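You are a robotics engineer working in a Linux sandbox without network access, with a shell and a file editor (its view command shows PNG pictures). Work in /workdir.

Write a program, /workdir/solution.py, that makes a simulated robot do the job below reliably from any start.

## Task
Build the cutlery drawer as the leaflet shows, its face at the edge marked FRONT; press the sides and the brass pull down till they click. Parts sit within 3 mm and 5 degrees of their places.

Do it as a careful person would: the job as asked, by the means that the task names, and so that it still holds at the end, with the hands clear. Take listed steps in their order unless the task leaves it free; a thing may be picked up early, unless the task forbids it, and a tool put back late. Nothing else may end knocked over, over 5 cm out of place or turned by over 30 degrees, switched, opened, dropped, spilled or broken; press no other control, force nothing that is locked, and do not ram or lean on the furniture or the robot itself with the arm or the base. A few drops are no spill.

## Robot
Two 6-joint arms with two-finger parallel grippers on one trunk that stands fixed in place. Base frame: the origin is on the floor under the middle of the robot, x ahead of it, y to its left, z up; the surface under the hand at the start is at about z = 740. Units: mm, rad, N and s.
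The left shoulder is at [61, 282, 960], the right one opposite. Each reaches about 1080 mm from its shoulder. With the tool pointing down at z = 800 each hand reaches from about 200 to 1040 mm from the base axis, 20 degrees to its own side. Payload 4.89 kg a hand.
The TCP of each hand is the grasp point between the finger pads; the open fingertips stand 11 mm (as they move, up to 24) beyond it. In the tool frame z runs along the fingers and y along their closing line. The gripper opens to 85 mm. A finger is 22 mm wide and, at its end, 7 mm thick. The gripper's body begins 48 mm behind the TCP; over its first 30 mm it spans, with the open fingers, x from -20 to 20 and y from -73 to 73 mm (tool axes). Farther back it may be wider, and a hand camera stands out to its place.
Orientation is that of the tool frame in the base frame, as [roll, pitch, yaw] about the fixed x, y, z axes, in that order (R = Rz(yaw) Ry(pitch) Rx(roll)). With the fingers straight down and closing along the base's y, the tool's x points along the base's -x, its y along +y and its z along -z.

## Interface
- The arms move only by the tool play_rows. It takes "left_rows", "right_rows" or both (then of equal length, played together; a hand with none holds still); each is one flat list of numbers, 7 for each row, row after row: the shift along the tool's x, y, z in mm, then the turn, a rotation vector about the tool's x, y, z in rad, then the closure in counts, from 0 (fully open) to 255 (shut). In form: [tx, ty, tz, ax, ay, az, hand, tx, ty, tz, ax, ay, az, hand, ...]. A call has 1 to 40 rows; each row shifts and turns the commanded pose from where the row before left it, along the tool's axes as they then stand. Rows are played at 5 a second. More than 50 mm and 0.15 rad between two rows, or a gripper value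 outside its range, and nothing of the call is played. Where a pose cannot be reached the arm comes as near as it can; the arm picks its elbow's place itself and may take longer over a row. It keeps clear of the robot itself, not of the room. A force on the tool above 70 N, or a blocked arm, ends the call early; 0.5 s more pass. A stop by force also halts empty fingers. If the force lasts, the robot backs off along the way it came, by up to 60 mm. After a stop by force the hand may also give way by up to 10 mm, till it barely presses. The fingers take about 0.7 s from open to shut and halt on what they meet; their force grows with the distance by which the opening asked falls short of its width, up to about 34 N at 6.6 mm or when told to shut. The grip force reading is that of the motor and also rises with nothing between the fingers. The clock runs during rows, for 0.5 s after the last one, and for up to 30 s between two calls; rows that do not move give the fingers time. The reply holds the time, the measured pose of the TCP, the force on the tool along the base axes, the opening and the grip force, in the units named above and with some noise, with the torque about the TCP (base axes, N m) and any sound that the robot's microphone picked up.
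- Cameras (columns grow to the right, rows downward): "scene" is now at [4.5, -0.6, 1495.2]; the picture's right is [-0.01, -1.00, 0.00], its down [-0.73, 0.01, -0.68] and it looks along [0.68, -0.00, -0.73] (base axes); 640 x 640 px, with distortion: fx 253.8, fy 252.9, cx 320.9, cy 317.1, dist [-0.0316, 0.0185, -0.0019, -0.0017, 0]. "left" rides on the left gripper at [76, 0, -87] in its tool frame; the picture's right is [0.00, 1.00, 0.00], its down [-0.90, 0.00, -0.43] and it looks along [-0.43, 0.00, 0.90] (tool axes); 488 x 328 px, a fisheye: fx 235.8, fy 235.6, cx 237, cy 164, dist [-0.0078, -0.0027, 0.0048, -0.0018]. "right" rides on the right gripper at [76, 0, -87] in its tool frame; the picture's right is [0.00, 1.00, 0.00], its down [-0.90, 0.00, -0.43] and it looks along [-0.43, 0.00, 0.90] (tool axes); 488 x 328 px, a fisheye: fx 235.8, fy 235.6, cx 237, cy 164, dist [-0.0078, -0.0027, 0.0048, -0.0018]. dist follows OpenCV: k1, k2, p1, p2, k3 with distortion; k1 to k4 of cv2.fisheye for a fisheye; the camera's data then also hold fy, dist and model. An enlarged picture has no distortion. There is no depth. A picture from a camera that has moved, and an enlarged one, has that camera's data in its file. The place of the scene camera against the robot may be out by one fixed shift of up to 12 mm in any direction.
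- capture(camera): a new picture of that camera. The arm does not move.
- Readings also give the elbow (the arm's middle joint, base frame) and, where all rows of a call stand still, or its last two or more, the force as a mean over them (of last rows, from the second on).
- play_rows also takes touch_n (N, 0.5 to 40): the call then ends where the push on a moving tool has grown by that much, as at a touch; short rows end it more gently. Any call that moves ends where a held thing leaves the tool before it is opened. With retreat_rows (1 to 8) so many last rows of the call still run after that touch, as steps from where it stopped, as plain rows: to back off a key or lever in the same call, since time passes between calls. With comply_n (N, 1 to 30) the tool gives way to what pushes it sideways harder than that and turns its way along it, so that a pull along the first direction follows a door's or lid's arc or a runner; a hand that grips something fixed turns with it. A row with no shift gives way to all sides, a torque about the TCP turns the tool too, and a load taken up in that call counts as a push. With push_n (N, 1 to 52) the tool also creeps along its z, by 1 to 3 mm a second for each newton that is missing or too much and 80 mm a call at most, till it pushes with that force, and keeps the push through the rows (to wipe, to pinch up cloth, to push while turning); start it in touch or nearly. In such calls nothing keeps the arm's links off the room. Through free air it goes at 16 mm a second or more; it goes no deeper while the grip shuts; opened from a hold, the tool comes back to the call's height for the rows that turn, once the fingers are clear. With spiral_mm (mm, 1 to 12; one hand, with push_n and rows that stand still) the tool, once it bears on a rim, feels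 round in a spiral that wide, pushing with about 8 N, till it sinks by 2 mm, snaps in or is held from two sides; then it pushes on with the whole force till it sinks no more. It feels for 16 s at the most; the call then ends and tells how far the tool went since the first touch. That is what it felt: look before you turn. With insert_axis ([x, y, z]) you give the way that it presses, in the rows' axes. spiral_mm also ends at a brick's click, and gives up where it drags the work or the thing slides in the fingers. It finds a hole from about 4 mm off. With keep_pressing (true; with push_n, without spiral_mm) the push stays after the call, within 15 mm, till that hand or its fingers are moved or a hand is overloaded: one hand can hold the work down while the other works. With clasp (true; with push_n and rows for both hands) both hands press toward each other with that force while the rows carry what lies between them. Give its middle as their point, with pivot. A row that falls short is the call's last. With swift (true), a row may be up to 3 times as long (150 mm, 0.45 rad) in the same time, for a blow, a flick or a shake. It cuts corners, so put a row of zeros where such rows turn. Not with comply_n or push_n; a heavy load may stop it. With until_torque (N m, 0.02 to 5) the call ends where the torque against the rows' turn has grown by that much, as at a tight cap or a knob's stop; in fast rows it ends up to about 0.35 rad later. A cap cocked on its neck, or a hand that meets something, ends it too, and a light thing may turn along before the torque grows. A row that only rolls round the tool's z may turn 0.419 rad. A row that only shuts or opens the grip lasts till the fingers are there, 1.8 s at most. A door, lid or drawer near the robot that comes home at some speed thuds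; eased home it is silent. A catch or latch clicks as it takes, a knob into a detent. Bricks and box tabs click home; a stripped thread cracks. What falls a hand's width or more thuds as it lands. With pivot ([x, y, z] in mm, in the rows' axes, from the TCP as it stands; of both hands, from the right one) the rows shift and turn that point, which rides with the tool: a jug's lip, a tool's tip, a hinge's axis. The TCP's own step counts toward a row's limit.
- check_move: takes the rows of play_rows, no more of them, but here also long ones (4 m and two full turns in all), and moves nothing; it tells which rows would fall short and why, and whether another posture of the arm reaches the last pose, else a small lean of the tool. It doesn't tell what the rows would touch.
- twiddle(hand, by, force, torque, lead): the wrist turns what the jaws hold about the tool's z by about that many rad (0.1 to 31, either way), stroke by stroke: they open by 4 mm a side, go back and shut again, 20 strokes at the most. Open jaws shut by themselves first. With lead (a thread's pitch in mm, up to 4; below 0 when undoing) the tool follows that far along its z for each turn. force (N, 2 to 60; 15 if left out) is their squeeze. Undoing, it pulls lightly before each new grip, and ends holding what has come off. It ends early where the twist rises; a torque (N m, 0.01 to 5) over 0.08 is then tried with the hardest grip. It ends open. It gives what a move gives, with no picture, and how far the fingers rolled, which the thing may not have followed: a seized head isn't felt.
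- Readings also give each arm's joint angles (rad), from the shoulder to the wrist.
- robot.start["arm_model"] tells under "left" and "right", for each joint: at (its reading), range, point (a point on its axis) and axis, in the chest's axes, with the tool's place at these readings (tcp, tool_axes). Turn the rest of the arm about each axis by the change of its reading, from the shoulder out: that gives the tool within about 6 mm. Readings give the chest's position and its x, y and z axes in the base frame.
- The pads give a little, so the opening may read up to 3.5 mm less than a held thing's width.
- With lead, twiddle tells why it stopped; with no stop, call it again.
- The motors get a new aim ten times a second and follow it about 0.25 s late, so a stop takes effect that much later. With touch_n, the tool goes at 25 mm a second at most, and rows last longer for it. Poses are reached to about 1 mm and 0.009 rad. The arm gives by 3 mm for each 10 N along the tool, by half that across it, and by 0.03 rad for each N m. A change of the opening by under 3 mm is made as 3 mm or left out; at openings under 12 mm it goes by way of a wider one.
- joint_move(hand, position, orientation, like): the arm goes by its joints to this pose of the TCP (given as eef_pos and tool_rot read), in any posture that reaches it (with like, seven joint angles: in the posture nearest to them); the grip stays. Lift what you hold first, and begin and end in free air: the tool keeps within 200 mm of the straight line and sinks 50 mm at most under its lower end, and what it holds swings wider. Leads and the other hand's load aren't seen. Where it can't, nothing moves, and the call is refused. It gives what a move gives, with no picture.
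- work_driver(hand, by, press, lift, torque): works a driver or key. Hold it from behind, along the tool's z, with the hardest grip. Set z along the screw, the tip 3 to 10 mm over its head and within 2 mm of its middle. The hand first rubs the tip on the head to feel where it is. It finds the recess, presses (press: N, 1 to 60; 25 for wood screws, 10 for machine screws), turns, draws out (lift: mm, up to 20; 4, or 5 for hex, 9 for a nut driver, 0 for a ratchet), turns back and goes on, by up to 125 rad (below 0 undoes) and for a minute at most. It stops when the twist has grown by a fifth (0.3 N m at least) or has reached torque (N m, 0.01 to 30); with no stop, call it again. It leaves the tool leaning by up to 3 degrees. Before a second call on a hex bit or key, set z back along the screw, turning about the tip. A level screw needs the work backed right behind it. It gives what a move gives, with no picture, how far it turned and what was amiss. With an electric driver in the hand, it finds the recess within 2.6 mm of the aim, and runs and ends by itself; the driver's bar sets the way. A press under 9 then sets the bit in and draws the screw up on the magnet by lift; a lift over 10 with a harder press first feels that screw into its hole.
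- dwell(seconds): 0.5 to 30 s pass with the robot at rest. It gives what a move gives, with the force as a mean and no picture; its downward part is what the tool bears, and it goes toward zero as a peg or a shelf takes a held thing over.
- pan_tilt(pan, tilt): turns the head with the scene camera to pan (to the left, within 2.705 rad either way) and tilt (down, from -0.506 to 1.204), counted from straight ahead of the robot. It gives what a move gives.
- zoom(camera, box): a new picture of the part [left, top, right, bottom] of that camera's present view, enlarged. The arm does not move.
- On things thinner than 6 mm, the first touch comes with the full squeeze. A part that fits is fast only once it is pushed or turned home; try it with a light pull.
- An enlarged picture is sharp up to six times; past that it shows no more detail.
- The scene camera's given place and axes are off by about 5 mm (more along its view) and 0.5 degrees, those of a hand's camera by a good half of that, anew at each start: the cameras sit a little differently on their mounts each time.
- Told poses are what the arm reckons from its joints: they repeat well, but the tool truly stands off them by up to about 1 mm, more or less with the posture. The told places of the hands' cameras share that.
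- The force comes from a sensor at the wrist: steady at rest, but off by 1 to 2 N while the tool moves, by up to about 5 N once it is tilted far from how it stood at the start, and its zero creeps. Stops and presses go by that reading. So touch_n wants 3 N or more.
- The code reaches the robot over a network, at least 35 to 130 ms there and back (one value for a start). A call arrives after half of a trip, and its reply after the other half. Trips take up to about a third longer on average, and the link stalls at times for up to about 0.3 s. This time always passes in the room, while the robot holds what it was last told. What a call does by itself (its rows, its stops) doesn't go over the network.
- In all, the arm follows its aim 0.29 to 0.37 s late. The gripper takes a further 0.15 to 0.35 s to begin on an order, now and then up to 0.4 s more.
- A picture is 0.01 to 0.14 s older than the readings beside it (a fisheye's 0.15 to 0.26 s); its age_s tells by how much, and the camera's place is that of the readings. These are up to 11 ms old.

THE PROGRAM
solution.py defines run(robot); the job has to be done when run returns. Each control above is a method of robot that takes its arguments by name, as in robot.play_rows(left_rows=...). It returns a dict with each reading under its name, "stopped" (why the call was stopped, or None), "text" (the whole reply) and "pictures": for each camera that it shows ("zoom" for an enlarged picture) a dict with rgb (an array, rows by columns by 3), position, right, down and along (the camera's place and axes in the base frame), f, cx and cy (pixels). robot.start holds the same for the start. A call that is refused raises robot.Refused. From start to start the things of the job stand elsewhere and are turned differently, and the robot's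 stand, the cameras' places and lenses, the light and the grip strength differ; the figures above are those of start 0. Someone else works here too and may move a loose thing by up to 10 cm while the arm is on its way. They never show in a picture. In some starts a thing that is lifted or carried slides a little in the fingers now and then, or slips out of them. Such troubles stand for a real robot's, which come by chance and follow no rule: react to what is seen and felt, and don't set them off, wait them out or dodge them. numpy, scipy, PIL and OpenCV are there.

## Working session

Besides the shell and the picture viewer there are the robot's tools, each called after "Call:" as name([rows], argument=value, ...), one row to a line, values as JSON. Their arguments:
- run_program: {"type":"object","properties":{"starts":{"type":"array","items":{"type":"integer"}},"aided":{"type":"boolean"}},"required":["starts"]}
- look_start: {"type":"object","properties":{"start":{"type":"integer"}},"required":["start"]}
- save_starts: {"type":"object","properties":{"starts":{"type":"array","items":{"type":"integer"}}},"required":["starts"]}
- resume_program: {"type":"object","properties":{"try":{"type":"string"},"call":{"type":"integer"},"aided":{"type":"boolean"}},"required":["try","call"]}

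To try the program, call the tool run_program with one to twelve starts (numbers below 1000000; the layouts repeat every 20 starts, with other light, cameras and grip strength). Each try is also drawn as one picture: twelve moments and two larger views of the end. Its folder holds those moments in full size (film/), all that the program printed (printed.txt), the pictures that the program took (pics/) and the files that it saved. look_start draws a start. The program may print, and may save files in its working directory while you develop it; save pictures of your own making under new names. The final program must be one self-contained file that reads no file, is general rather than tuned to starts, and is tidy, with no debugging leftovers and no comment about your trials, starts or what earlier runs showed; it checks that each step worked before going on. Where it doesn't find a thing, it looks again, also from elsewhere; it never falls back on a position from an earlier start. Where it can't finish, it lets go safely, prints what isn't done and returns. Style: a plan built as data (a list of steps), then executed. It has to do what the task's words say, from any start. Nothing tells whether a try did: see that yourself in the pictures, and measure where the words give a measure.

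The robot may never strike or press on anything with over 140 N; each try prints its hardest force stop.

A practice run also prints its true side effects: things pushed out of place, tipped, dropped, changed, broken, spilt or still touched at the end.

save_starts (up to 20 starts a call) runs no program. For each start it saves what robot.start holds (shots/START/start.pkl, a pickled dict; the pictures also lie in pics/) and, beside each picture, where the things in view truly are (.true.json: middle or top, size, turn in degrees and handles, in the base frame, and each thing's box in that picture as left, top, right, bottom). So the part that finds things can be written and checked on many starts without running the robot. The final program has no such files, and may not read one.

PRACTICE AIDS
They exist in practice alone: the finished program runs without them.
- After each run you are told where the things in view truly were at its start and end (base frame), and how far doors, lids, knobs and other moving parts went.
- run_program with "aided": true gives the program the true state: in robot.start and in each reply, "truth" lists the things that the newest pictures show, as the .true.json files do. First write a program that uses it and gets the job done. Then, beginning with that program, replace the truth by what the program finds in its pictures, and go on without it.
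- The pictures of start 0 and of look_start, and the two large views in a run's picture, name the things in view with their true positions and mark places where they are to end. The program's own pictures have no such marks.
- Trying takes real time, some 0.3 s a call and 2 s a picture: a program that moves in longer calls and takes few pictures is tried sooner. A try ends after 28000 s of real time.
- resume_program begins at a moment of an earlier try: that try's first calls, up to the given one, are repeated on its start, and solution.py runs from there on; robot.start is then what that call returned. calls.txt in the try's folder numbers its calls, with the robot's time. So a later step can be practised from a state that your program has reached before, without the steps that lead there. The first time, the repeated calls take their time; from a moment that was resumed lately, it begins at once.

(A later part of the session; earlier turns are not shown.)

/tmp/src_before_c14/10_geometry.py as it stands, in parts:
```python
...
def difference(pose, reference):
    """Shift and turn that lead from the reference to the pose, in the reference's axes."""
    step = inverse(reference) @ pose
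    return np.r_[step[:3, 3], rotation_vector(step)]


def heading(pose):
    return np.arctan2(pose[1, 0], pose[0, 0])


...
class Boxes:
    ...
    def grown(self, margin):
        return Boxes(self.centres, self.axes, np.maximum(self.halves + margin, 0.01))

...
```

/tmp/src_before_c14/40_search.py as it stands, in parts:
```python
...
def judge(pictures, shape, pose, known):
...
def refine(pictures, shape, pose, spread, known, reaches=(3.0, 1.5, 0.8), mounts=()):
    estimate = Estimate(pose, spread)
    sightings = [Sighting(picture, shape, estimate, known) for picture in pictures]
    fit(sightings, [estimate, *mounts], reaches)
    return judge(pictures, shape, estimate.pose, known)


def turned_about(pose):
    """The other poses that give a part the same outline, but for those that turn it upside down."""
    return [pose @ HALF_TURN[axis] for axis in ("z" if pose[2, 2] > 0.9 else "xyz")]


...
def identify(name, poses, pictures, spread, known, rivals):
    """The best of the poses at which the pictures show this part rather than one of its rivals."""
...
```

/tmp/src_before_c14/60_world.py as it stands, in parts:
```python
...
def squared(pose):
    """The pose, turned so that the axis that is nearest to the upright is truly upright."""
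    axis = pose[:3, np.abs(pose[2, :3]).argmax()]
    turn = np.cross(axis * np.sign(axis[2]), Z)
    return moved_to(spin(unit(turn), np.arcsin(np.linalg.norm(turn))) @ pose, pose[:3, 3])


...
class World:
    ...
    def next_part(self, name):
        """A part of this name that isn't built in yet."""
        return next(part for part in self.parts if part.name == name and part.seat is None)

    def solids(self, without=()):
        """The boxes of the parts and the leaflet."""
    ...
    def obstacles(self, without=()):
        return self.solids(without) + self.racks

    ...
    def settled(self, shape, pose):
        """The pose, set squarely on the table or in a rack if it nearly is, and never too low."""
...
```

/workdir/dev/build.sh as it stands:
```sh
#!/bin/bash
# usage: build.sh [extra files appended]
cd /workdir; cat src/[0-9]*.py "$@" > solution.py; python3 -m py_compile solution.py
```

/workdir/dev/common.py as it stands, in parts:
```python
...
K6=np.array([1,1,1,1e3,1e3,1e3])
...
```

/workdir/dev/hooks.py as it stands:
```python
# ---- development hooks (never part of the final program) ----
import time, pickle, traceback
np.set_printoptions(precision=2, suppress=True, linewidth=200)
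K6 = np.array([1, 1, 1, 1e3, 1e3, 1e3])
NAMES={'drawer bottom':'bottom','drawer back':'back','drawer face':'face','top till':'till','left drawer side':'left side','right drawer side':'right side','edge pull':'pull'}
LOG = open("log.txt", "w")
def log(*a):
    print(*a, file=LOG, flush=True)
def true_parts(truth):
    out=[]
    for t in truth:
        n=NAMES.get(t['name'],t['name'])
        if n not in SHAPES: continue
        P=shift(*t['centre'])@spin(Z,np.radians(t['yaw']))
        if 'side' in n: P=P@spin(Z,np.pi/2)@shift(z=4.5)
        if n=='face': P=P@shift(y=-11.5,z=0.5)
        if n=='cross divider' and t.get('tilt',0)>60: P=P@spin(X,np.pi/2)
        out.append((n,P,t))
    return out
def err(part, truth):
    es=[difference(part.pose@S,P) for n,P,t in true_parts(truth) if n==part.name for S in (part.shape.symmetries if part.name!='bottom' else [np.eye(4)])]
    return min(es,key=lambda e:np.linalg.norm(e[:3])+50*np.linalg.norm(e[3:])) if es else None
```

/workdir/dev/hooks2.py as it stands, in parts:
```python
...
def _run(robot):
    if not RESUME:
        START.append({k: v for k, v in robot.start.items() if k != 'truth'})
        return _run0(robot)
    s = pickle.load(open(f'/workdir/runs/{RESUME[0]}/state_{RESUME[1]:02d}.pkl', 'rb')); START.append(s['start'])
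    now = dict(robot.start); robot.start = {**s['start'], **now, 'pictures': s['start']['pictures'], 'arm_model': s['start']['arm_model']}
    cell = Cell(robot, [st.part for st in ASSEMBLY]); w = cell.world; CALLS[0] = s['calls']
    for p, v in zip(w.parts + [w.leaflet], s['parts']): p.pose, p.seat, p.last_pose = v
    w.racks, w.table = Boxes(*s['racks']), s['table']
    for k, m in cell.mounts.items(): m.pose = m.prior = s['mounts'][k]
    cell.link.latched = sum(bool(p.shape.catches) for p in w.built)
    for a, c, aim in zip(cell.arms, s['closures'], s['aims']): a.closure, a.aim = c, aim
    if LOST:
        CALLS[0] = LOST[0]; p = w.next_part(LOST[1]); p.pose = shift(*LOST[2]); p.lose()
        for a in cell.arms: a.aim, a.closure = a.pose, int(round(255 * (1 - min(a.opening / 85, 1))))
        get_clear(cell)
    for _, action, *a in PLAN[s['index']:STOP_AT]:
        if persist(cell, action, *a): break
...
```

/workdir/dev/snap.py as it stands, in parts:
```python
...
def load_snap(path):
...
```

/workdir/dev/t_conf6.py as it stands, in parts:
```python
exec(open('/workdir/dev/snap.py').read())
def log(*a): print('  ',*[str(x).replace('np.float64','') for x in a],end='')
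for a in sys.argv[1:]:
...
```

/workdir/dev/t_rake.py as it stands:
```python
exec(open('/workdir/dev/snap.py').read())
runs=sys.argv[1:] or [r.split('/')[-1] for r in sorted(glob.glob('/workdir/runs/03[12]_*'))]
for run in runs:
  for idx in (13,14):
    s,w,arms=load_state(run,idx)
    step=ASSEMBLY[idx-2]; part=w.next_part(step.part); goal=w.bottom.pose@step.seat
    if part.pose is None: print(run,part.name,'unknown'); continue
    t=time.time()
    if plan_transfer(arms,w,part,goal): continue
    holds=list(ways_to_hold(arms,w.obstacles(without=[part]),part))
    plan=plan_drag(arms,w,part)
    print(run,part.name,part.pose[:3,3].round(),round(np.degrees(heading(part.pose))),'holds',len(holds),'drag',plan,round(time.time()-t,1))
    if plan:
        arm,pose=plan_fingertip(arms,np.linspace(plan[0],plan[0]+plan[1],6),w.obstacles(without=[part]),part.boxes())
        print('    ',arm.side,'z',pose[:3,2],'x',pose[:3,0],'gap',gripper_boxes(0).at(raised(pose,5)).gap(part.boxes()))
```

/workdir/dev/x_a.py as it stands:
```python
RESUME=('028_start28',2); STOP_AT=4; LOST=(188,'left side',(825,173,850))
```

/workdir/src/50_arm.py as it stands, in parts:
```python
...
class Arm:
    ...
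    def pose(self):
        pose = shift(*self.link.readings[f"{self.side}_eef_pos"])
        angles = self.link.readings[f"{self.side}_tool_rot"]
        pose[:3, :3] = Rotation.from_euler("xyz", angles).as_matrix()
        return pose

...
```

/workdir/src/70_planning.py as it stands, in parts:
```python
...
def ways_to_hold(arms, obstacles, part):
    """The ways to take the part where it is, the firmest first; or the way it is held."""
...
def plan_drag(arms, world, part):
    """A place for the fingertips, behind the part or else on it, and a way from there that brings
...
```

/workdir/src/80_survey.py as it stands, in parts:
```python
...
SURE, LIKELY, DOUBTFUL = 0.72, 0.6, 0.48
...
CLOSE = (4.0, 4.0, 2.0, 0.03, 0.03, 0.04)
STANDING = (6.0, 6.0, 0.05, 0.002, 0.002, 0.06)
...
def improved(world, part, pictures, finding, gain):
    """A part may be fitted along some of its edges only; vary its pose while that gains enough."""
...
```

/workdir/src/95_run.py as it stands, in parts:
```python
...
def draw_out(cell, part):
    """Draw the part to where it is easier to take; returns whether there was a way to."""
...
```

```bash
cd /workdir && export OMP_NUM_THREADS=1 OPENBLAS_NUM_THREADS=1; R=$(for s in 101 106 117 126 129 133 141 161 166 169 173 177 181 186 189 193 197 201 206 209 213 217; do for r in $(ls runs | grep "_start$s$"); do [ -f runs/$r/state_14.pkl ] && echo $r; done; done); echo $R; python3 dev/t_rake.py $R
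```

```text
022_start126 022_start129 023_start133 023_start141 026_start161 026_start177 027_start181 027_start186 027_start189 027_start193 031_start201 031_start206 031_start209 032_start213 032_start217
022_start126 pull [1007.  217.  748.] 99 holds 0 drag (array([1052.23,  199.43,  740.  ]), array([-93.18,  36.3 ,   0.  ])) 2.5
     left z [ 0.4  -0.38 -0.83] x [-0.87  0.12 -0.47] gap 4.6099545905657
022_start129 pull [1008.  350.  748.] 148 holds 0 drag (array([965.24, 327.6 , 740.  ]), array([53.14, 27.86,  0.  ])) 8.6
     left z [ 0.26 -0.32 -0.91] x [ 0.14  0.95 -0.29] gap 5.47062078176746
023_start133 pull [952. 462. 748.] -65 holds 80 drag None 1.7
023_start141 pull [1071.  345.  748.] 177 holds 0 drag (array([1120.24,  342.58,  740.  ]), array([-99.9,   4.4,   0. ])) 2.0
     left z [ 0.72 -0.05 -0.7 ] x [-0.69  0.05 -0.72] gap 3.2356513585578313
026_start161 pull [1069.  343.  748.] 177 holds 0 drag (array([1117.59,  340.82,  740.  ]), array([-99.9 ,   4.54,   0.  ])) 2.0
     left z [ 0.64 -0.05 -0.76] x [-0.76  0.06 -0.64] gap 4.549959094801412
026_start177 pull [1101.  312.  748.] -172 holds 0 drag (array([1107.12,  267.35,  740.  ]), array([-13.95,  99.02,   0.  ])) 5.2
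     left z [ 0.59 -0.36 -0.72] x [-0.18  0.81 -0.55] gap 7.645571852941657
027_start181 pull [1069.  344.  748.] 177 holds 0 drag (array([1118.29,  341.05,  740.  ]), array([-99.82,   6.06,   0.  ])) 1.8
     left z [ 0.64 -0.05 -0.76] x [-0.76  0.06 -0.64] gap 4.697795477508446
027_start186 pull [1008.  216.  748.] 99 holds 0 drag (array([1053.19,  198.41,  740.  ]), array([-93.09,  36.54,   0.  ])) 1.9
     left z [ 0.4  -0.38 -0.83] x [-0.87  0.12 -0.47] gap 4.619880228777561
027_start189 pull [1008.  349.  748.] 148 holds 0 drag (array([965.2 , 326.84, 740.  ]), array([53.03, 28.08,  0.  ])) 9.0
     left z [ 0.26 -0.32 -0.91] x [ 0.14  0.95 -0.29] gap 5.481617638426883
027_start193 pull [950. 461. 748.] -65 holds 80 drag None 1.7
031_start206 pull [1009.  217.  748.] 99 holds 0 drag (array([1053.55,  199.59,  740.  ]), array([-93.17,  36.32,   0.  ])) 2.1
     left z [ 0.4  -0.38 -0.83] x [-0.87  0.12 -0.47] gap 4.613929858076496
031_start209 pull [1009.  349.  748.] 148 holds 0 drag (array([966.66, 326.69, 740.  ]), array([53.12, 27.9 ,  0.  ])) 9.1
     left z [ 0.44 -0.33 -0.83] x [ 0.17  0.94 -0.28] gap 7.371355877076798
032_start213 pull [951. 460. 748.] -65 holds 80 drag None 1.7
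032_start217 pull [1099.  310.  748.] -172 holds 0 drag (array([1105.72,  265.43,  740.  ]), array([-14.13,  99.  ,   0.  ])) 5.2
     left z [ 0.59 -0.36 -0.72] x [-0.18  0.81 -0.55] gap 7.662222466188197
```

```bash
cd /workdir && cat > dev/x_rake.py <<'E'
def t_rake(cell):
    w = cell.world; part = w.next_part('pull')
    for _ in range(3):
        holds = list(ways_to_hold(cell.arms, w.obstacles(without=[part]), part))
        print('pull', part.pose[:3, 3].round(), round(np.degrees(heading(part.pose))), 'up', part.pose[2, :3].round(2), 'holds', len(holds))
        if holds: break
        print('plan', plan_drag(cell.arms, w, part))
        if not draw_out(cell, part): break
PLAN = [PLAN[0], ('test', t_rake)]
E
bash dev/build.sh dev/hooks.py dev/hooks2.py dev/x_rake.py
```

```text
(no output)
```

Call:
run_program(starts=[229,221,226,217,209,201])

```text
start 229: the program ran to its end; ended at 213 s after 63 calls; force stops 0; side effects: none; picture: runs/038_start229/film.png
truly, at the start (base frame, mm): drawer bottom middle [689.0, 104.0, 746.0], turned -94.0 degrees; inner front middle [625.0, -245.0, 784.0], turned -90.0 degrees; drawer back middle [670.0, -245.0, 784.0], turned -90.0 degrees; cross divider middle [692.0, 50.0, 774.0], turned 167.0 degrees; long divider middle [715.0, 360.0, 772.0], turned 0.0 degrees; long divider middle [715.0, 398.0, 772.0], turned 0.0 degrees; long divider middle [715.0, 436.0, 772.0], turned 0.0 degrees; short divider middle [669.0, 474.0, 772.0], turned 0.0 degrees; short divider middle [761.0, 474.0, 772.0], turned 0.0 degrees; drawer face middle [732.0, -245.0, 797.0], turned -90.0 degrees; top till middle [891.0, -258.0, 751.0], turned -109.0 degrees; left drawer side middle [715.0, 319.0,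 779.0], turned -90.0 degrees; right drawer side middle [715.0, 275.0, 779.0], turned -90.0 degrees; edge pull middle [1008.0, 349.0, 748.0], turned 148.0 degrees
truly, at the end (base frame, mm): drawer bottom middle [689.0, 104.0, 746.0], turned -94.0 degrees; inner front middle [625.0, -245.0, 784.0], turned -90.0 degrees; drawer back middle [670.0, -245.0, 784.0], turned -90.0 degrees; cross divider middle [692.0, 50.0, 774.0], turned 167.0 degrees; long divider middle [715.0, 360.0, 772.0], turned 0.0 degrees; long divider middle [715.0, 398.0, 772.0], turned 0.0 degrees; long divider middle [715.0, 436.0, 772.0], turned 0.0 degrees; short divider middle [669.0, 474.0, 772.0], turned 0.0 degrees; short divider middle [761.0, 474.0, 772.0], turned 0.0 degrees; drawer face middle [732.0, -245.0, 797.0], turned -90.0 degrees; top till middle [891.0, -258.0, 751.0], turned -109.0 degrees; left drawer side middle [715.0, 319.0, 779.0], turned -90.0 degrees; right drawer side middle [715.0, 275.0, 779.0], turned -90.0 degrees; edge pull middle [1045.0, 376.0, 748.0], turned 131.0 degrees
pull [1009.  350.  748.] 148 up [-0.  0.  1.] holds 0
plan (array([965.84, 327.83, 740.  ]), array([53.14, 27.86,  0.  ]))
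pull [1045.  377.  748.] 131 up [0. 0. 1.] holds 16

start 221: the program ran to its end; ended at 135 s after 47 calls; force stops 0; side effects: none; picture: runs/038_start221/film.png
truly, at the start (base frame, mm): drawer bottom middle [852.0, 54.0, 746.0], turned 90.0 degrees; inner front middle [775.0, -245.0, 784.0], turned -90.0 degrees; drawer back middle [820.0, -245.0, 784.0], turned -90.0 degrees; cross divider middle [660.0, -167.0, 762.0], turned -74.0 degrees; long divider middle [865.0, 360.0, 772.0], turned 0.0 degrees; long divider middle [865.0, 398.0, 772.0], turned 0.0 degrees; long divider middle [865.0, 436.0, 772.0], turned 0.0 degrees; short divider middle [819.0, 474.0, 772.0], turned 0.0 degrees; short divider middle [911.0, 474.0, 772.0], turned 0.0 degrees; drawer face middle [882.0, -245.0, 797.0], turned -90.0 degrees; top till middle [1107.0, -232.0, 751.0], turned 157.0 degrees; left drawer side middle [865.0, 319.0, 779.0], turned -90.0 degrees; right drawer side middle [865.0, 275.0, 779.0], turned -90.0 degrees; edge pull middle [1070.0, 344.0, 748.0], turned -2.0 degrees
truly, at the end (base frame, mm): drawer bottom middle [852.0, 54.0, 746.0], turned 90.0 degrees; inner front middle [775.0, -245.0, 784.0], turned -90.0 degrees; drawer back middle [820.0, -245.0, 784.0], turned -90.0 degrees; cross divider middle [660.0, -167.0, 762.0], turned -74.0 degrees; long divider middle [865.0, 360.0, 772.0], turned 0.0 degrees; long divider middle [865.0, 398.0, 772.0], turned 0.0 degrees; long divider middle [865.0, 436.0, 772.0], turned 0.0 degrees; short divider middle [819.0, 474.0, 772.0], turned 0.0 degrees; short divider middle [911.0, 474.0, 772.0], turned 0.0 degrees; drawer face middle [882.0, -245.0, 797.0], turned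 -90.0 degrees; top till middle [1107.0, -232.0, 751.0], turned 157.0 degrees; left drawer side middle [865.0, 319.0, 779.0], turned -90.0 degrees; right drawer side middle [865.0, 275.0, 779.0], turned -90.0 degrees; edge pull middle [1012.0, 465.0, 748.0], turned -3.0 degrees
pull [1070.  345.  748.] 178 up [ 0. -0.  1.] holds 0
plan (array([1069.92,  344.99,  756.  ]), array([-64.78, 124.11,   0.  ]))
pull [1011.  465.  748.] -3 up [-0. -0.  1.] holds 20

start 226: the program ran to its end; ended at 193 s after 58 calls; force stops 0; side effects: none; picture: runs/038_start226/film.png
truly, at the start (base frame, mm): drawer bottom middle [772.0, -73.0, 746.0], turned -83.0 degrees; inner front middle [675.0, -395.0, 784.0], turned -90.0 degrees; drawer back middle [720.0, -395.0, 784.0], turned -90.0 degrees; cross divider middle [616.0, -174.0, 772.0], turned -145.0 degrees; long divider middle [765.0, 210.0, 772.0], turned 0.0 degrees; long divider middle [765.0, 248.0, 772.0], turned 0.0 degrees; long divider middle [765.0, 286.0, 772.0], turned 0.0 degrees; short divider middle [719.0, 324.0, 772.0], turned 0.0 degrees; short divider middle [811.0, 324.0, 772.0], turned 0.0 degrees; drawer face middle [782.0, -395.0, 797.0], turned -90.0 degrees; top till middle [941.0, -440.0, 751.0], turned -94.0 degrees; left drawer side middle [765.0, 169.0, 779.0], turned -90.0 degrees; right drawer side middle [765.0, 125.0, 779.0], turned -90.0 degrees; edge pull middle [1011.0, 216.0, 748.0], turned 98.0 degrees
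truly, at the end (base frame, mm): drawer bottom middle [772.0, -73.0, 746.0], turned -83.0 degrees; inner front middle [675.0, -395.0, 784.0], turned -90.0 degrees; drawer back middle [720.0, -395.0, 784.0], turned -90.0 degrees; cross divider middle [616.0, -174.0, 772.0], turned -145.0 degrees; long divider middle [765.0, 210.0, 772.0], turned 0.0 degrees; long divider middle [765.0, 248.0, 772.0], turned 0.0 degrees; long divider middle [765.0, 286.0, 772.0], turned 0.0 degrees; short divider middle [719.0, 324.0, 772.0], turned 0.0 degrees; short divider middle [811.0, 324.0, 772.0], turned 0.0 degrees; drawer face middle [782.0, -395.0, 797.0], turned -90.0 degrees; top till middle [941.0, -440.0, 751.0], turned -94.0 degrees; left drawer side middle [765.0, 169.0, 779.0], turned -90.0 degrees; right drawer side middle [765.0, 125.0, 779.0], turned -90.0 degrees; edge pull middle [934.0, 213.0, 748.0], turned 114.0 degrees
pull [1011.  215.  748.] 98 up [0. 0. 1.] holds 0
plan (array([1055.89,  196.95,  740.  ]), array([-92.92,  36.97,   0.  ]))
pull [935. 212. 748.] 114 up [0. 0. 1.] holds 48

start 217: the program ran to its end; ended at 138 s after 54 calls; force stops 0; side effects: none; picture: runs/038_start217/film.png
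truly, at the start (base frame, mm): drawer bottom middle [806.0, 4.0, 746.0], turned 93.0 degrees; inner front middle [725.0, -345.0, 784.0], turned -90.0 degrees; drawer back middle [770.0, -345.0, 784.0], turned -90.0 degrees; cross divider middle [787.0, -172.0, 762.0], turned -179.0 degrees; long divider middle [815.0, 260.0, 772.0], turned 0.0 degrees; long divider middle [815.0, 298.0, 772.0], turned 0.0 degrees; long divider middle [815.0, 336.0, 772.0], turned 0.0 degrees; short divider middle [769.0, 374.0, 772.0], turned 0.0 degrees; short divider middle [861.0, 374.0, 772.0], turned 0.0 degrees; drawer face middle [832.0, -345.0, 797.0], turned -90.0 degrees; top till middle [1002.0, -367.0, 751.0], turned -158.0 degrees; left drawer side middle [815.0, 219.0, 779.0], turned -90.0 degrees; right drawer side middle [815.0, 175.0, 779.0], turned -90.0 degrees; edge pull middle [1100.0, 312.0, 748.0], turned -172.0 degrees
truly, at the end (base frame, mm): drawer bottom middle [806.0, 4.0, 746.0], turned 93.0 degrees; inner front middle [725.0, -345.0, 784.0], turned -90.0 degrees; drawer back middle [770.0, -345.0, 784.0], turned -90.0 degrees; cross divider middle [787.0, -172.0, 762.0], turned -179.0 degrees; long divider middle [815.0, 260.0, 772.0], turned 0.0 degrees; long divider middle [815.0, 298.0, 772.0], turned 0.0 degrees; long divider middle [815.0, 336.0, 772.0], turned 0.0 degrees; short divider middle [769.0, 374.0, 772.0], turned 0.0 degrees; short divider middle [861.0, 374.0, 772.0], turned 0.0 degrees; drawer face middle [832.0, -345.0, 797.0], turned -90.0 degrees; top till middle [1002.0, -367.0, 751.0], turned -158.0 degrees; left drawer side middle [815.0, 219.0, 779.0], turned -90.0 degrees; right drawer side middle [815.0, 175.0, 779.0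], turned -90.0 degrees; edge pull middle [1088.0, 403.0, 748.0], turned -175.0 degrees
pull [1098.  310.  748.] -172 up [ 0. -0.  1.] holds 0
plan (array([1104.33,  265.28,  740.  ]), array([-14.26,  98.98,   0.  ]))
pull [1088.  402.  748.] -175 up [0. 0. 1.] holds 8

start 209: the program ran to its end; ended at 206 s after 59 calls; force stops 0; side effects: none; picture: runs/038_start209/film.png
truly, at the start (base frame, mm): drawer bottom middle [689.0, 104.0, 746.0], turned -94.0 degrees; inner front middle [625.0, -245.0, 784.0], turned -90.0 degrees; drawer back middle [670.0, -245.0, 784.0], turned -90.0 degrees; cross divider middle [692.0, 50.0, 774.0], turned 167.0 degrees; long divider middle [715.0, 360.0, 772.0], turned 0.0 degrees; long divider middle [715.0, 398.0, 772.0], turned 0.0 degrees; long divider middle [715.0, 436.0, 772.0], turned 0.0 degrees; short divider middle [669.0, 474.0, 772.0], turned 0.0 degrees; short divider middle [761.0, 474.0, 772.0], turned 0.0 degrees; drawer face middle [732.0, -245.0, 797.0], turned -90.0 degrees; top till middle [891.0, -259.0, 751.0], turned -109.0 degrees; left drawer side middle [715.0, 319.0, 779.0], turned -90.0 degrees; right drawer side middle [715.0, 275.0, 779.0], turned -90.0 degrees; edge pull middle [1008.0, 349.0, 748.0], turned 148.0 degrees
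truly, at the end (base frame, mm): drawer bottom middle [689.0, 104.0, 746.0], turned -94.0 degrees; inner front middle [625.0, -245.0, 784.0], turned -90.0 degrees; drawer back middle [670.0, -245.0, 784.0], turned -90.0 degrees; cross divider middle [692.0, 50.0, 774.0], turned 167.0 degrees; long divider middle [715.0, 360.0, 772.0], turned 0.0 degrees; long divider middle [715.0, 398.0, 772.0], turned 0.0 degrees; long divider middle [715.0, 436.0, 772.0], turned 0.0 degrees; short divider middle [669.0, 474.0, 772.0], turned 0.0 degrees; short divider middle [761.0, 474.0, 772.0], turned 0.0 degrees; drawer face middle [732.0, -245.0, 797.0], turned -90.0 degrees; top till middle [891.0, -259.0, 751.0], turned -109.0 degrees; left drawer side middle [715.0, 319.0, 779.0], turned -90.0 degrees; right drawer side middle [715.0, 275.0, 779.0], turned -90.0 degrees; edge pull middle [1045.0, 376.0, 748.0], turned 133.0 degrees
pull [1010.  349.  748.] 148 up [0. 0. 1.] holds 0
plan (array([967.3 , 326.08, 740.  ]), array([53.11, 27.91,  0.  ]))
pull [1046.  376.  748.] 133 up [ 0. -0.  1.] holds 16

start 201: the program ran to its end; ended at 132 s after 44 calls; force stops 0; side effects: none; picture: runs/038_start201/film.png
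truly, at the start (base frame, mm): drawer bottom middle [852.0, 54.0, 746.0], turned 90.0 degrees; inner front middle [775.0, -245.0, 784.0], turned -90.0 degrees; drawer back middle [820.0, -245.0, 784.0], turned -90.0 degrees; cross divider middle [660.0, -167.0, 762.0], turned -74.0 degrees; long divider middle [865.0, 360.0, 772.0], turned 0.0 degrees; long divider middle [865.0, 398.0, 772.0], turned 0.0 degrees; long divider middle [865.0, 436.0, 772.0], turned 0.0 degrees; short divider middle [819.0, 474.0, 772.0], turned 0.0 degrees; short divider middle [911.0, 474.0, 772.0], turned 0.0 degrees; drawer face middle [882.0, -245.0, 797.0], turned -90.0 degrees; top till middle [1107.0, -232.0, 751.0], turned 157.0 degrees; left drawer side middle [865.0, 319.0, 779.0], turned -90.0 degrees; right drawer side middle [865.0, 275.0, 779.0], turned -90.0 degrees; edge pull middle [1070.0, 344.0, 748.0], turned -2.0 degrees
truly, at the end (base frame, mm): drawer bottom middle [852.0, 54.0, 746.0], turned 90.0 degrees; inner front middle [775.0, -245.0, 784.0], turned -90.0 degrees; drawer back middle [820.0, -245.0, 784.0], turned -90.0 degrees; cross divider middle [660.0, -167.0, 762.0], turned -74.0 degrees; long divider middle [865.0, 360.0, 772.0], turned 0.0 degrees; long divider middle [865.0, 398.0, 772.0], turned 0.0 degrees; long divider middle [865.0, 436.0, 772.0], turned 0.0 degrees; short divider middle [819.0, 474.0, 772.0], turned 0.0 degrees; short divider middle [911.0, 474.0, 772.0], turned 0.0 degrees; drawer face middle [882.0, -245.0, 797.0], turned -90.0 degrees; top till middle [1107.0, -232.0, 751.0], turned 157.0 degrees; left drawer side middle [865.0, 319.0, 779.0], turned -90.0 degrees; right drawer side middle [865.0, 275.0, 779.0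], turned -90.0 degrees; edge pull middle [1015.0, 465.0, 748.0], turned -3.0 degrees
pull [1068.  346.  748.] 177 up [-0. -0.  1.] holds 0
plan (array([1067.95,  345.8 ,  756.  ]), array([-64.02, 124.51,   0.  ]))
pull [1014.  466.  748.] -3 up [ 0. -0.  1.] holds 24
```

```bash
cd /workdir && sed -i 's/p.pose = shift(\*LOST\[2\]); p.lose()/p.pose = shift(*LOST[2]); p.lose(); w.drawer_doubted = len(LOST) > 3/' dev/hooks2.py && echo "RESUME=('035_start229',13); STOP_AT=14; LOST=(449,'pull',(945,389,748),1)" > dev/x_a.py && bash dev/build.sh dev/hooks.py dev/hooks2.py dev/x_a.py
```

```text
(no output)
```

Call:
resume_program(try="034_start229", call=449)

```text
start 229: the program ran to its end; ended at 946 s after 61 calls; force stops 0; side effects: dr pull is still touched; picture: runs/039_start229/film.png
truly, at the start (base frame, mm): drawer bottom middle [689.0, 104.0, 746.0], turned -94.0 degrees; inner front middle [625.0, -245.0, 784.0], turned -90.0 degrees; drawer back middle [670.0, -245.0, 784.0], turned -90.0 degrees; cross divider middle [692.0, 50.0, 774.0], turned 167.0 degrees; long divider middle [715.0, 360.0, 772.0], turned 0.0 degrees; long divider middle [715.0, 398.0, 772.0], turned 0.0 degrees; long divider middle [715.0, 436.0, 772.0], turned 0.0 degrees; short divider middle [669.0, 474.0, 772.0], turned 0.0 degrees; short divider middle [761.0, 474.0, 772.0], turned 0.0 degrees; drawer face middle [732.0, -245.0, 797.0], turned -90.0 degrees; top till middle [891.0, -258.0, 751.0], turned -109.0 degrees; left drawer side middle [715.0, 319.0, 779.0], turned -90.0 degrees; right drawer side middle [715.0, 275.0, 779.0], turned -90.0 degrees; edge pull middle [1008.0, 349.0, 748.0], turned 148.0 degrees
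truly, at the end (base frame, mm): drawer bottom middle [666.0, 69.0, 746.0], turned -89.0 degrees; inner front middle [543.0, 67.0, 786.0], turned -89.0 degrees; drawer back middle [789.0, 71.0, 786.0], turned -89.0 degrees; cross divider middle [724.0, 70.0, 774.0], turned -89.0 degrees; long divider middle [633.0, 126.0, 774.0], turned 1.0 degrees; long divider middle [634.0, 68.0, 774.0], turned 1.0 degrees; long divider middle [634.0, 10.0, 774.0], turned 1.0 degrees; short divider middle [757.0, 109.0, 774.0], turned 1.0 degrees; short divider middle [756.0, 32.0, 774.0], turned 1.0 degrees; drawer face middle [532.0, 67.0, 790.0], turned -89.0 degrees; top till middle [891.0, -258.0, 751.0], turned -109.0 degrees; left drawer side middle [665.0, 192.0, 782.0], turned -89.0 degrees; right drawer side middle [668.0, -54.0, 782.0], turned -89.0 degrees; edge pull middle [625.0, 93.0, 904.0], turned -29.0 degrees; leaflet middle [978.0, 89.0, 873.0], turned -93.0 degrees
```

```bash
cd /workdir; sed 's/np.float64//g' runs/039_start229/log.txt | cut -c1-220
```

```text
[762s #449 cpu0] get_clear
STEP 13 #449 pull
[762s #449 cpu0] build_in pull
   drawer 0.30
SETBACK the drawer isn't where it was
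[764s #451 cpu1] get_clear
[764s #451 cpu1] build_in pull
   drawer 0.19
SETBACK the drawer isn't where it was
[766s #453 cpu1] get_clear
[766s #453 cpu1] get_clear
[770s #454 cpu1] build_in pull
   drawer 0.14
SETBACK the drawer isn't where it was
[774s #456 cpu2] get_clear
[774s #456 cpu2] build_in pull
   drawer 0.55
[775s #458 cpu2] find pull
[775s #458 cpu2] look_for pull 
   found [((0.03), -126), ((0.21), -52), ((0.64), 114)]
   at [971.6  371.94 765.59] up [-1.   -0.   -0.02] err None
   found [((0.04), -252), ((0.18), -101), ((0.65), 225)]
   at [971.89 372.   765.28] up [-1.    0.   -0.01] err None
[795s #467 cpu33] park pull
[795s #467 cpu74] drag pull   
[840s #474 cpu75] get_clear
[844s #476 cpu75] find pull
[844s #476 cpu75] look_for pull 
   found [((0.1), -71), ((0.2), -55), ((0.62), 107)]
   at [990.65 416.11 765.43] up [-1.   -0.   -0.01] err None
   found [((0.1), -148), ((0.17), -131), ((0.61), 205)]
   at [990.54 416.15 765.69] up [-1.    0.   -0.01] err None
[865s #485 cpu104] park pull
[865s #485 cpu142] hand_over pull   
[865s #485 cpu142] pick  pull
   scores ((0.62), (0.62))
   confirm [ 0.   0.6  0.5  5.5 -0.  -0. ] err None
   scores ((0.68), (0.71))
   confirm [ 0.   0.   0.1  5.4 -0.   0. ] err None
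   part 0.58 [-0.6 -1.  -0.1  0.   0.1 -9.4] err None
   scores ((0.43), (0.43))
SETBACK the pull stands otherwise than it seemed
[925s #504 cpu145] get_clear
[925s #504 cpu145] build_in pull
[925s #504 cpu145] park pull
[925s #504 cpu146] park pull
SETBACK no hand can take the pull to its seat
[925s #504 cpu147] get_clear
[925s #504 cpu147] build_in pull
[925s #504 cpu147] park pull
[925s #504 cpu149] park pull
SETBACK no hand can take the pull to its seat
[925s #504 cpu150] get_clear
[925s #504 cpu150] park pull
SETBACK there is no place to leave the pull
[925s #504 cpu151] get_clear
[925s #504 cpu151] build_in pull
   drawer 0.60
[938s #508 cpu151] park pull
[938s #508 cpu152] park pull
SETBACK no hand can take the pull to its seat
[938s #508 cpu153] get_clear
[938s #508 cpu153] build_in pull
[938s #508 cpu153] park pull
[938s #508 cpu154] park pull
SETBACK no hand can take the pull to its seat
[938s #508 cpu155] get_clear
[938s #508 cpu155] park pull
SETBACK there is no place to leave the pull
[938s #508 cpu156] get_clear
[938s #508 cpu156] park pull
SETBACK there is no place to leave the pull
[938s #508 cpu156] get_clear
[938s #508 cpu156] build_in pull
   drawer 0.61
[946s #510 cpu157] park pull
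[946s #510 cpu158] park pull
SETBACK no hand can take the pull to its seat
end 946 510 cpu 158.524489483
```

```bash
cd /workdir && export OMP_NUM_THREADS=1 OPENBLAS_NUM_THREADS=1; ls runs/039_start229/snap*; cat dev/t_show.py; python3 dev/t_show.py 039_start229:492 039_start229:499 039_start229:504
```

```text
runs/039_start229/snap_463_find.pkl
runs/039_start229/snap_467_find.pkl
runs/039_start229/snap_481_find.pkl
runs/039_start229/snap_485_find.pkl
runs/039_start229/snap_489_confirm.pkl
runs/039_start229/snap_492_confirm.pkl
runs/039_start229/snap_500_measure.pkl
runs/039_start229/snap_504_confirm.pkl
# montage of the pictures of find-snaps: RUN:CALL[:i,j]
exec(open('/workdir/dev/snap.py').read())
ims=[]
for a in sys.argv[1:]:
    r,n,*idx=a.split(':')
    d,w,part,pics=load_snap(f'{r}:{n}')
    for i in (map(int,idx[0].split(',')) if idx else [1]):
        im=np.ascontiguousarray(overlay(w,part,pics[i],1,False) if part.pose is not None else pics[i].rgb)
        s=480/max(im.shape[:2]); im=cv2.resize(im,None,fx=s,fy=s); o=np.zeros((480,480,3),np.uint8); o[:im.shape[0],:im.shape[1]]=im[:480,:480]
        cv2.putText(o,f'{r[-7:]}:{n}:{i}',(4,16),0,0.55,(255,255,0),2); ims.append(o)
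while len(ims)%3: ims.append(np.zeros((480,480,3),np.uint8))
cv2.imwrite('/workdir/pics/v.png',np.vstack([np.hstack(ims[i:i+3]) for i in range(0,len(ims),3)])[...,::-1])Traceback (most recent call last):
  File "/workdir/dev/t_show.py", line 6, in <module>
    d,w,part,pics=load_snap(f'{r}:{n}')
                  ~~~~~~~~~^^^^^^^^^^^^
  File "<string>", line 10, in load_snap
IndexError: list index out of range
```

```bash
cd /workdir && export OMP_NUM_THREADS=1 OPENBLAS_NUM_THREADS=1; python3 dev/t_show.py 039_start229:492:1,3 039_start229:500:1,2 039_start229:504:0,1
```

```text
(no output)
```

View /workdir/pics/v.png

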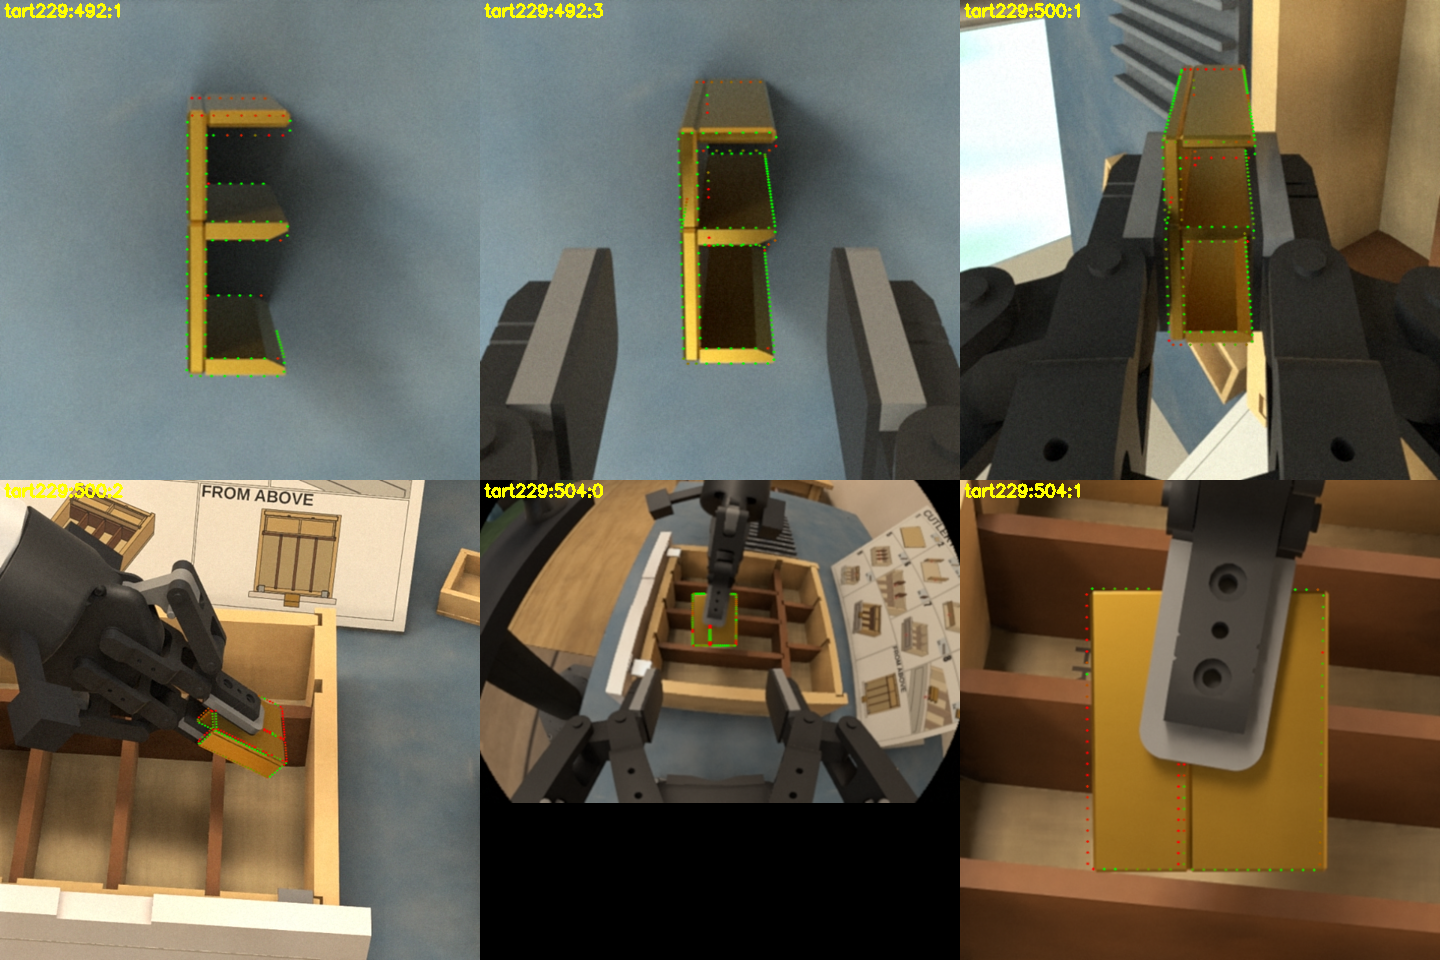

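```bash
cd /workdir && export OMP_NUM_THREADS=1 OPENBLAS_NUM_THREADS=1; cat > /tmp/t.py <<'E'
exec(open('/workdir/dev/snap.py').read())
d,w,part,pics=load_snap(sys.argv[1])
known=w.solids(without=[part]).grown(1.5); before=part.pose
def sh(tag,f): print(tag,f and (round(f.score,2),round(f.merit,1),round(f.evidence,1),(difference(f.pose,before)*K6).round(1)))
sh('before',judge(pics,part.shape,before,known))
f=refine(pics,part.shape,before,CLOSE,known); sh('refine',f)
for way in turned_about(f.pose): sh('  way',judge(pics,part.shape,way,known))
f=identify(part.name,[before],pics,CLOSE,known,[]); sh('identify',f)
sq=identify(part.name,[w.settled(part.shape,squared(before))],pics,STANDING,known,[]); sh('square',sq)
sh('improved',improved(w,part,pics,f,max(0.14,SURE-f.score)))
E
python3 /tmp/t.py 039_start229:504; cat src/30_pictures.py
```

```text
before (np.float64(0.47), np.float64(30.2), np.float64(-1.3), array([0., 0., 0., 0., 0., 0.]))
refine (np.float64(0.75), np.float64(87.2), np.float64(5.8), array([  0.3,   1.1,  -0.2, -14.6,  -1.2,   7.8]))
  way (np.float64(0.4), np.float64(22.9), np.float64(4.2), array([   0.3,    1.1,   -0.2, 3127. ,   12.1,    1.9]))
  way (np.float64(0.44), np.float64(34.0), np.float64(15.3), array([   0.3,    1.1,   -0.2,  -12.2, 3140.3,  -22.9]))
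  way (np.float64(0.65), np.float64(66.4), np.float64(-14.4), array([    0.3,     1.1,    -0.2,     1.9,   -22.9, -3133.7]))
identify (np.float64(0.46), np.float64(42.2), np.float64(16.1), array([   0.7,    1.1,    0.1,   -3. , 3117.1,  -24.5]))
square (np.float64(0.43), np.float64(22.1), np.float64(-0.6), array([  -1.3,    0.6,   -0.9,  -69.3, -611.2,   19.4]))
improved (np.float64(0.46), np.float64(42.2), np.float64(16.1), array([   0.7,    1.1,    0.1,   -3. , 3117.1,  -24.5]))
# ---------------------------------------------------------------------------------------------
# Pictures, and the fit of shapes to them
# ---------------------------------------------------------------------------------------------

TABLE = 740.0
TINTS = {"table": ((-0.2, 0.17), (-0.04, 0.04), (-0.7, 0.4)),
         "pine": ((0.3, 1.25), (0.035, 0.17), (-1.2, 1.2)),
         "walnut": ((0.58, 1.5), (-0.11, 0.035), (-1.9, 0.35)),
         "brass": ((0.9, 2.2), (0.17, 0.6), (-1.6, 0.7)),
         "white": ((0.06, 0.6), (-0.06, 0.06), (0.16, 1.4))}


class Estimate:
    """A pose that is being measured: a prior, and a shift and turn about a pivot's axes whose
    expected sizes are the spread."""

    def __init__(self, prior, spread, pivot=None):
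        self.prior, self.spread = prior, np.array(spread, float)
        self.pivot = shift(*prior[:3, 3]) if pivot is None else pivot
        self.change, self.pose = np.zeros(6), prior

    def adjust(self, step):
        self.change = self.change + step
        change = make_pose(self.change[:3], self.change[3:])
        self.pose = self.pivot @ change @ inverse(self.pivot) @ self.prior


class Picture:
    """A picture with its camera, whose told pose the mount corrects, the arms' boxes, and the
    same camera's first picture."""

    def __init__(self, data, mount, arms, first=None):
        self.rgb, self.mount, self.arms, self.first = data["rgb"], mount, arms, first
        self.told = np.eye(4)
        self.told[:3] = np.column_stack([data[k] for k in ("right", "down", "along", "position")])
        self.focal = np.array([data["f"], data.get("fy", data["f"])])
        self.centre = np.array([data["cx"], data["cy"]]) - 0.5
        self.fisheye = data["dist"] if data.get("model") == "fisheye" else None
        self.size = np.array(self.rgb.shape[1::-1])
        self.explained = np.zeros(self.rgb.shape[:2], np.uint8)

    @property
    def pose(self):
        return self.told @ self.mount.pose

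    @property
    def eye(self):
        return self.pose[:3, 3]

    def project(self, points):
        local = carry(inverse(self.pose), points)
        if self.fisheye is None:
            return self.centre + self.focal * local[..., :2] / np.maximum(local[..., 2:], 1.0)
        radius = np.hypot(local[..., :1], local[..., 1:2]) + 1e-9
        angle = np.arctan2(radius, local[..., 2:])
        bent = angle * np.polyval([*self.fisheye[::-1], 1], np.minimum(angle, 1.3) ** 2)
        return self.centre + self.focal * local[..., :2] * bent / radius

    def rays(self, pixels):
        flat = (pixels - self.centre) / self.focal
        depth = np.ones(flat.shape[:-1] + (1,))
        if self.fisheye is not None:
            angle = np.linalg.norm(flat, axis=-1, keepdims=True) + 1e-9
            depth = angle / np.tan(angle)
        return unit(np.concatenate([flat, depth], -1)) @ self.pose[:3, :3].T

    def shows(self, pixels, margin=4):
        u, v = pixels[..., 0], pixels[..., 1]
        width, height = self.size - 1 - margin
        inside = (u > margin) & (u < width) & (v > margin) & (v < height)
        if self.fisheye is None:
            return inside
        return inside & (np.hypot(u - self.centre[0], v - self.centre[1]) < self.focal[0] - margin)

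    def scale(self, points):
        """Pixels for each mm at these points."""
        local = carry(inverse(self.pose), points)
        distance = local[..., 2] if self.fisheye is None else np.linalg.norm(local, axis=-1)
        return self.focal[0] / np.maximum(distance, 20.0)

    @staticmethod
    def sample(image, pixels):
        """The image at rows of pixels."""
        return cv2.remap(image, pixels.astype(np.float32), None, cv2.INTER_LINEAR,
                         borderMode=cv2.BORDER_REPLICATE)

    def at_points(self, image, points):
        """The image at the pixels that show the points."""
        columns, rows = np.clip(np.int32(self.project(points) + 0.5), 0, self.size - 1).T
        return image[rows, columns]

    @property
    def smooth(self):
        return cv2.GaussianBlur(self.rgb.astype(np.float32), (0, 0), 0.8)

    @cached_property
    def slopes(self):
        """The structure tensor (xx, xy, yy) of the colours, and the brightness."""
        smooth = self.smooth
        dx, dy = (cv2.Sobel(smooth, -1, *order, scale=1 / 8) for order in ((1, 0), (0, 1)))
        return np.dstack([values.mean(2) for values in (dx * dx, dx * dy, dy * dy, smooth)])

    @cached_property
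    def grain(self):
        """The contrast that mere noise has in this picture."""
        xx, _, yy, brightness = cv2.split(self.slopes[::3, ::3])
        return np.percentile((np.sqrt(xx + yy) / (brightness + 40))[brightness > 50], 40)

    @property
    def tints(self):
        """Each pixel's warmth, greenness and lightness."""
        red, green, blue = cv2.split(np.log(self.smooth + 6))
        return cv2.merge([red - blue, green - (red + blue) / 2, (red + green + blue) / 3])

    @cached_property
    def table_tint(self):
        """The tint of the blue table; as in the first picture, if this one shows none of it."""
        spots = np.mgrid[450:1100:10, -650:650:10, TABLE:TABLE + 1].reshape(3, -1).T
        spots = spots[self.shows(self.project(spots))]
        pixels = self.project(spots[~self.arms.hide(self.eye, spots)])
        seen = self.tints[tuple(pixels.astype(int).T[::-1])]
        seen = seen[seen[:, 2] > 3.9] if np.any(seen[:, 2] > 3.9) else self.tints.reshape(-1, 3)
        tint = np.median(seen[seen[:, 0] < np.percentile(seen[:, 0], 15) + 0.12], 0)
        if self.first and tint[0] > self.first.table_tint[0] + 0.09:
            return self.first.table_tint
        return tint

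    @cached_property
    def colours(self):
        """A mask for each colour.  White balance and exposure vary, so the tints are counted from
        that of the table."""
        tints = self.tints
        return {colour: cv2.inRange(tints, *(np.array(bounds).T + self.table_tint)) > 0
                for colour, bounds in TINTS.items()}

    @cached_property
    def ridges(self):
        """The pixels on thin edges, the direction across each, and for each of eight directions
        the distance from every pixel to the nearest edge that runs so, in quarter pixels."""
        xx, xy, yy, brightness = np.moveaxis(cv2.GaussianBlur(self.slopes, (0, 0), 0.7), 2, 0)
        contrast = np.sqrt(np.hypot(xx - yy, 2 * xy)) / (brightness + 40)
        angle = np.arctan2(2 * xy, xx - yy) / 2
        across = np.dstack([np.cos(angle), np.sin(angle)])
        pixels = np.dstack(np.meshgrid(*map(np.arange, self.size)))
        on_edge = (contrast > 0.008 + 1.6 * self.grain) & (self.explained == 0)
        for side in (-1, 1):
            on_edge &= contrast >= self.sample(contrast, pixels + side * across)
        near = [np.abs(wrap(2 * angle - k * np.pi / 4)) < 0.75 for k in range(8)]
        distances = (cv2.distanceTransform(np.uint8(~(on_edge & n)), cv2.DIST_L2, 3) for n in near)
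        quarters = [np.uint8(4 * np.minimum(distance, 63) + 0.5) for distance in distances]
        return pixels[on_edge], across[on_edge], np.array(quarters)

    def without(self, edges, boxes, printed):
        """A copy in which the edges of these boxes, and all on the printed ones, don't count."""
        other, (width, height) = copy.copy(self), self.size
        other.explained = np.uint8((self.depths(printed) < self.depths(boxes))[:height, :width])
        edges = self.visible(edges, boxes.grown(-1.2))
        strokes = self.project(edges.points[:, None] + [[-2], [2]] * edges.tangents[:, None])
        for stroke, scale in zip(np.int32(strokes + 0.5), self.scale(edges.points)):
            cv2.line(other.explained, *stroke, 1, int(2.5 + 2 * scale))
        vars(other).pop("ridges", None)
        return other

    def depths(self, boxes):
        """For every pixel, how far away the nearest of the boxes or the arms is."""
        pixels = np.dstack(np.meshgrid(*(np.arange(2, n + 2, 4) for n in self.size)))
        depths = (boxes + self.arms).depths(self.eye, self.rays(pixels).reshape(-1, 3))
        depths = np.float32(np.minimum(depths, 1e4)).reshape(pixels.shape[:2])
        return cv2.erode(depths, np.ones((3, 3), np.uint8)).repeat(4, 0).repeat(4, 1)

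    def on_level(self, pixels, heights):
        """The points at these heights that the pixels show."""
        rays = self.rays(pixels)
        return self.eye + rays * (heights - self.eye[2]) / np.minimum(rays[..., 2:], -0.05)

    def visible(self, edges, blockers):
        """The edge points that this picture should show."""
        toward = unit(self.eye - edges.points)
        widths = (edges.normals @ toward[..., None]).max((1, 2)) * self.scale(edges.points)
        end_on = np.abs((edges.tangents * toward).sum(1)) > 0.97
        edges = edges[(widths > 2.5) & ~end_on & self.shows(self.project(edges.points))]
        nearer = edges.points + 1.5 * unit(self.eye - edges.points)
        return edges[~(blockers + self.arms).hide(self.eye, nearer)]

    def match(self, edges, reach):
        """Look across each edge point, as far as the reach, for the picture's own edge.

        Gives the direction across, how far along it that edge lies in pixels, and how clear
        it is, from 0 to 1."""
        pixels = self.project(edges.points)
        along = unit(self.project(edges.points + edges.tangents) - pixels)
        across = np.c_[-along[:, 1], along[:, 0]]
        limit = np.clip(reach * self.scale(edges.points), 1.5, 40)[:, None]
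        steps = np.arange(-np.ceil(limit.max()) - 1, np.ceil(limit.max()) + 2)
        line = pixels[:, None] + steps[:, None] * across[:, None]
        xx, xy, yy, brightness = np.moveaxis(
            sum(self.sample(self.slopes, line + k * along[:, None]) for k in (-1, 0, 1)) / 3, 2, 0)
        nx, ny = across[:, :1], across[:, 1:]
        crossing = xx * nx * nx + 2 * xy * nx * ny + yy * ny * ny
        strength = np.sqrt(np.maximum(crossing - 2 * (xx + yy - crossing), 0))
        before, here, after = strength[:, :-2], strength[:, 1:-1], strength[:, 2:]
        contrast = here / (brightness[:, 1:-1] + 40)
        clarity = np.clip((contrast - self.grain) / (0.008 + self.grain), 0, 1)
        clarity *= (here >= before) & (here > after) & (np.abs(steps[1:-1]) <= limit + 0.5)
        best = (clarity * contrast ** 0.5 * np.exp(-1.5 * (steps[1:-1] / limit) ** 2)).argmax(1)
        before, here, after, clarity = (values[np.arange(len(best)), best]
                                        for values in (before, here, after, clarity))
        fraction = 0.5 * (after - before) / np.maximum(2 * here - before - after, 1e-6)
        return across, steps[1:-1][best] + np.clip(fraction, -0.5, 0.5), clarity


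@dataclass
class Sighting:
    """A shape that is to be fitted to a picture, with the boxes that may hide it."""
    picture: Picture
    shape: Shape
    estimate: Estimate
    blockers: Boxes

    def visible(self):
        """The edge points to look for, in the shape's own frame."""
        pose = self.estimate.pose
        blockers = self.blockers + self.shape.boxes.grown(-1.2).at(pose)
        return self.picture.visible(self.shape.edges.at(pose), blockers).at(inverse(pose))

    def support(self):
        """The visible edge points, and how well the picture bears out each one."""
        edges = self.visible().at(self.estimate.pose)
        if not len(edges.points):
            return edges, np.zeros(0)
        _, offsets, clarity = self.picture.match(edges, 1.0)
        allowed = np.hypot(0.8, 0.45 * self.picture.scale(edges.points))
        return edges, clarity * np.exp(-0.5 * (offsets / allowed) ** 2)

    def equations(self, edges, reach, unknowns):
        """Weighted rows and right sides of the linear system that moves edges onto edges."""
        picture = self.picture
        edges = edges.at(self.estimate.pose)
        across, offsets, clarity = picture.match(edges, reach)
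        pixels, scale = picture.project(edges.points), picture.scale(edges.points)
        slope = np.column_stack([((picture.project(edges.points + 0.1 * axis) - pixels)
                                  * across).sum(1) * 10 for axis in np.eye(3)])
        rows = np.zeros((len(offsets), 6 * len(unknowns)))
        for estimate, pivot, sign in ((self.estimate, self.estimate.pivot, 1),
                                      (picture.mount, picture.told, -1)):
            if estimate in unknowns:
                local = slope @ pivot[:3, :3]
                lever = carry(inverse(pivot), edges.points) - estimate.change[:3]
                first = 6 * unknowns.index(estimate)
                rows[:, first:first + 6] = sign * np.c_[local, np.cross(lever, local)]
        tolerance = np.hypot(0.5, 0.35 * reach * scale)
        weights = np.sqrt(clarity) / (1 + (offsets / tolerance) ** 2) / np.hypot(1.0, 0.6 * scale)
        return rows * weights[:, None], offsets * weights


def fit(sightings, unknowns, reaches=(3.0, 1.5, 0.8)):
    """Adjust the unknown estimates till the shapes' edges lie on those of the pictures.

    Returns how far each unknown's six numbers may still be off."""
    firmness = 1 / np.concatenate([estimate.spread for estimate in unknowns]) ** 2
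    for reach in reaches:
        seen = [(sighting, sighting.visible()) for sighting in sightings]
        for _ in range(3):
            matrix = np.diag(firmness)
            side = -firmness * np.concatenate([estimate.change for estimate in unknowns])
            for sighting, edges in seen:
                if len(edges.points):
                    rows, offsets = sighting.equations(edges, reach, unknowns)
                    matrix += rows.T @ rows
                    side += rows.T @ offsets
            for estimate, step in zip(unknowns, np.linalg.solve(matrix, side).reshape(-1, 6)):
                estimate.adjust(step)
    return np.sqrt(np.diag(np.linalg.inv(matrix))).reshape(-1, 6)
```

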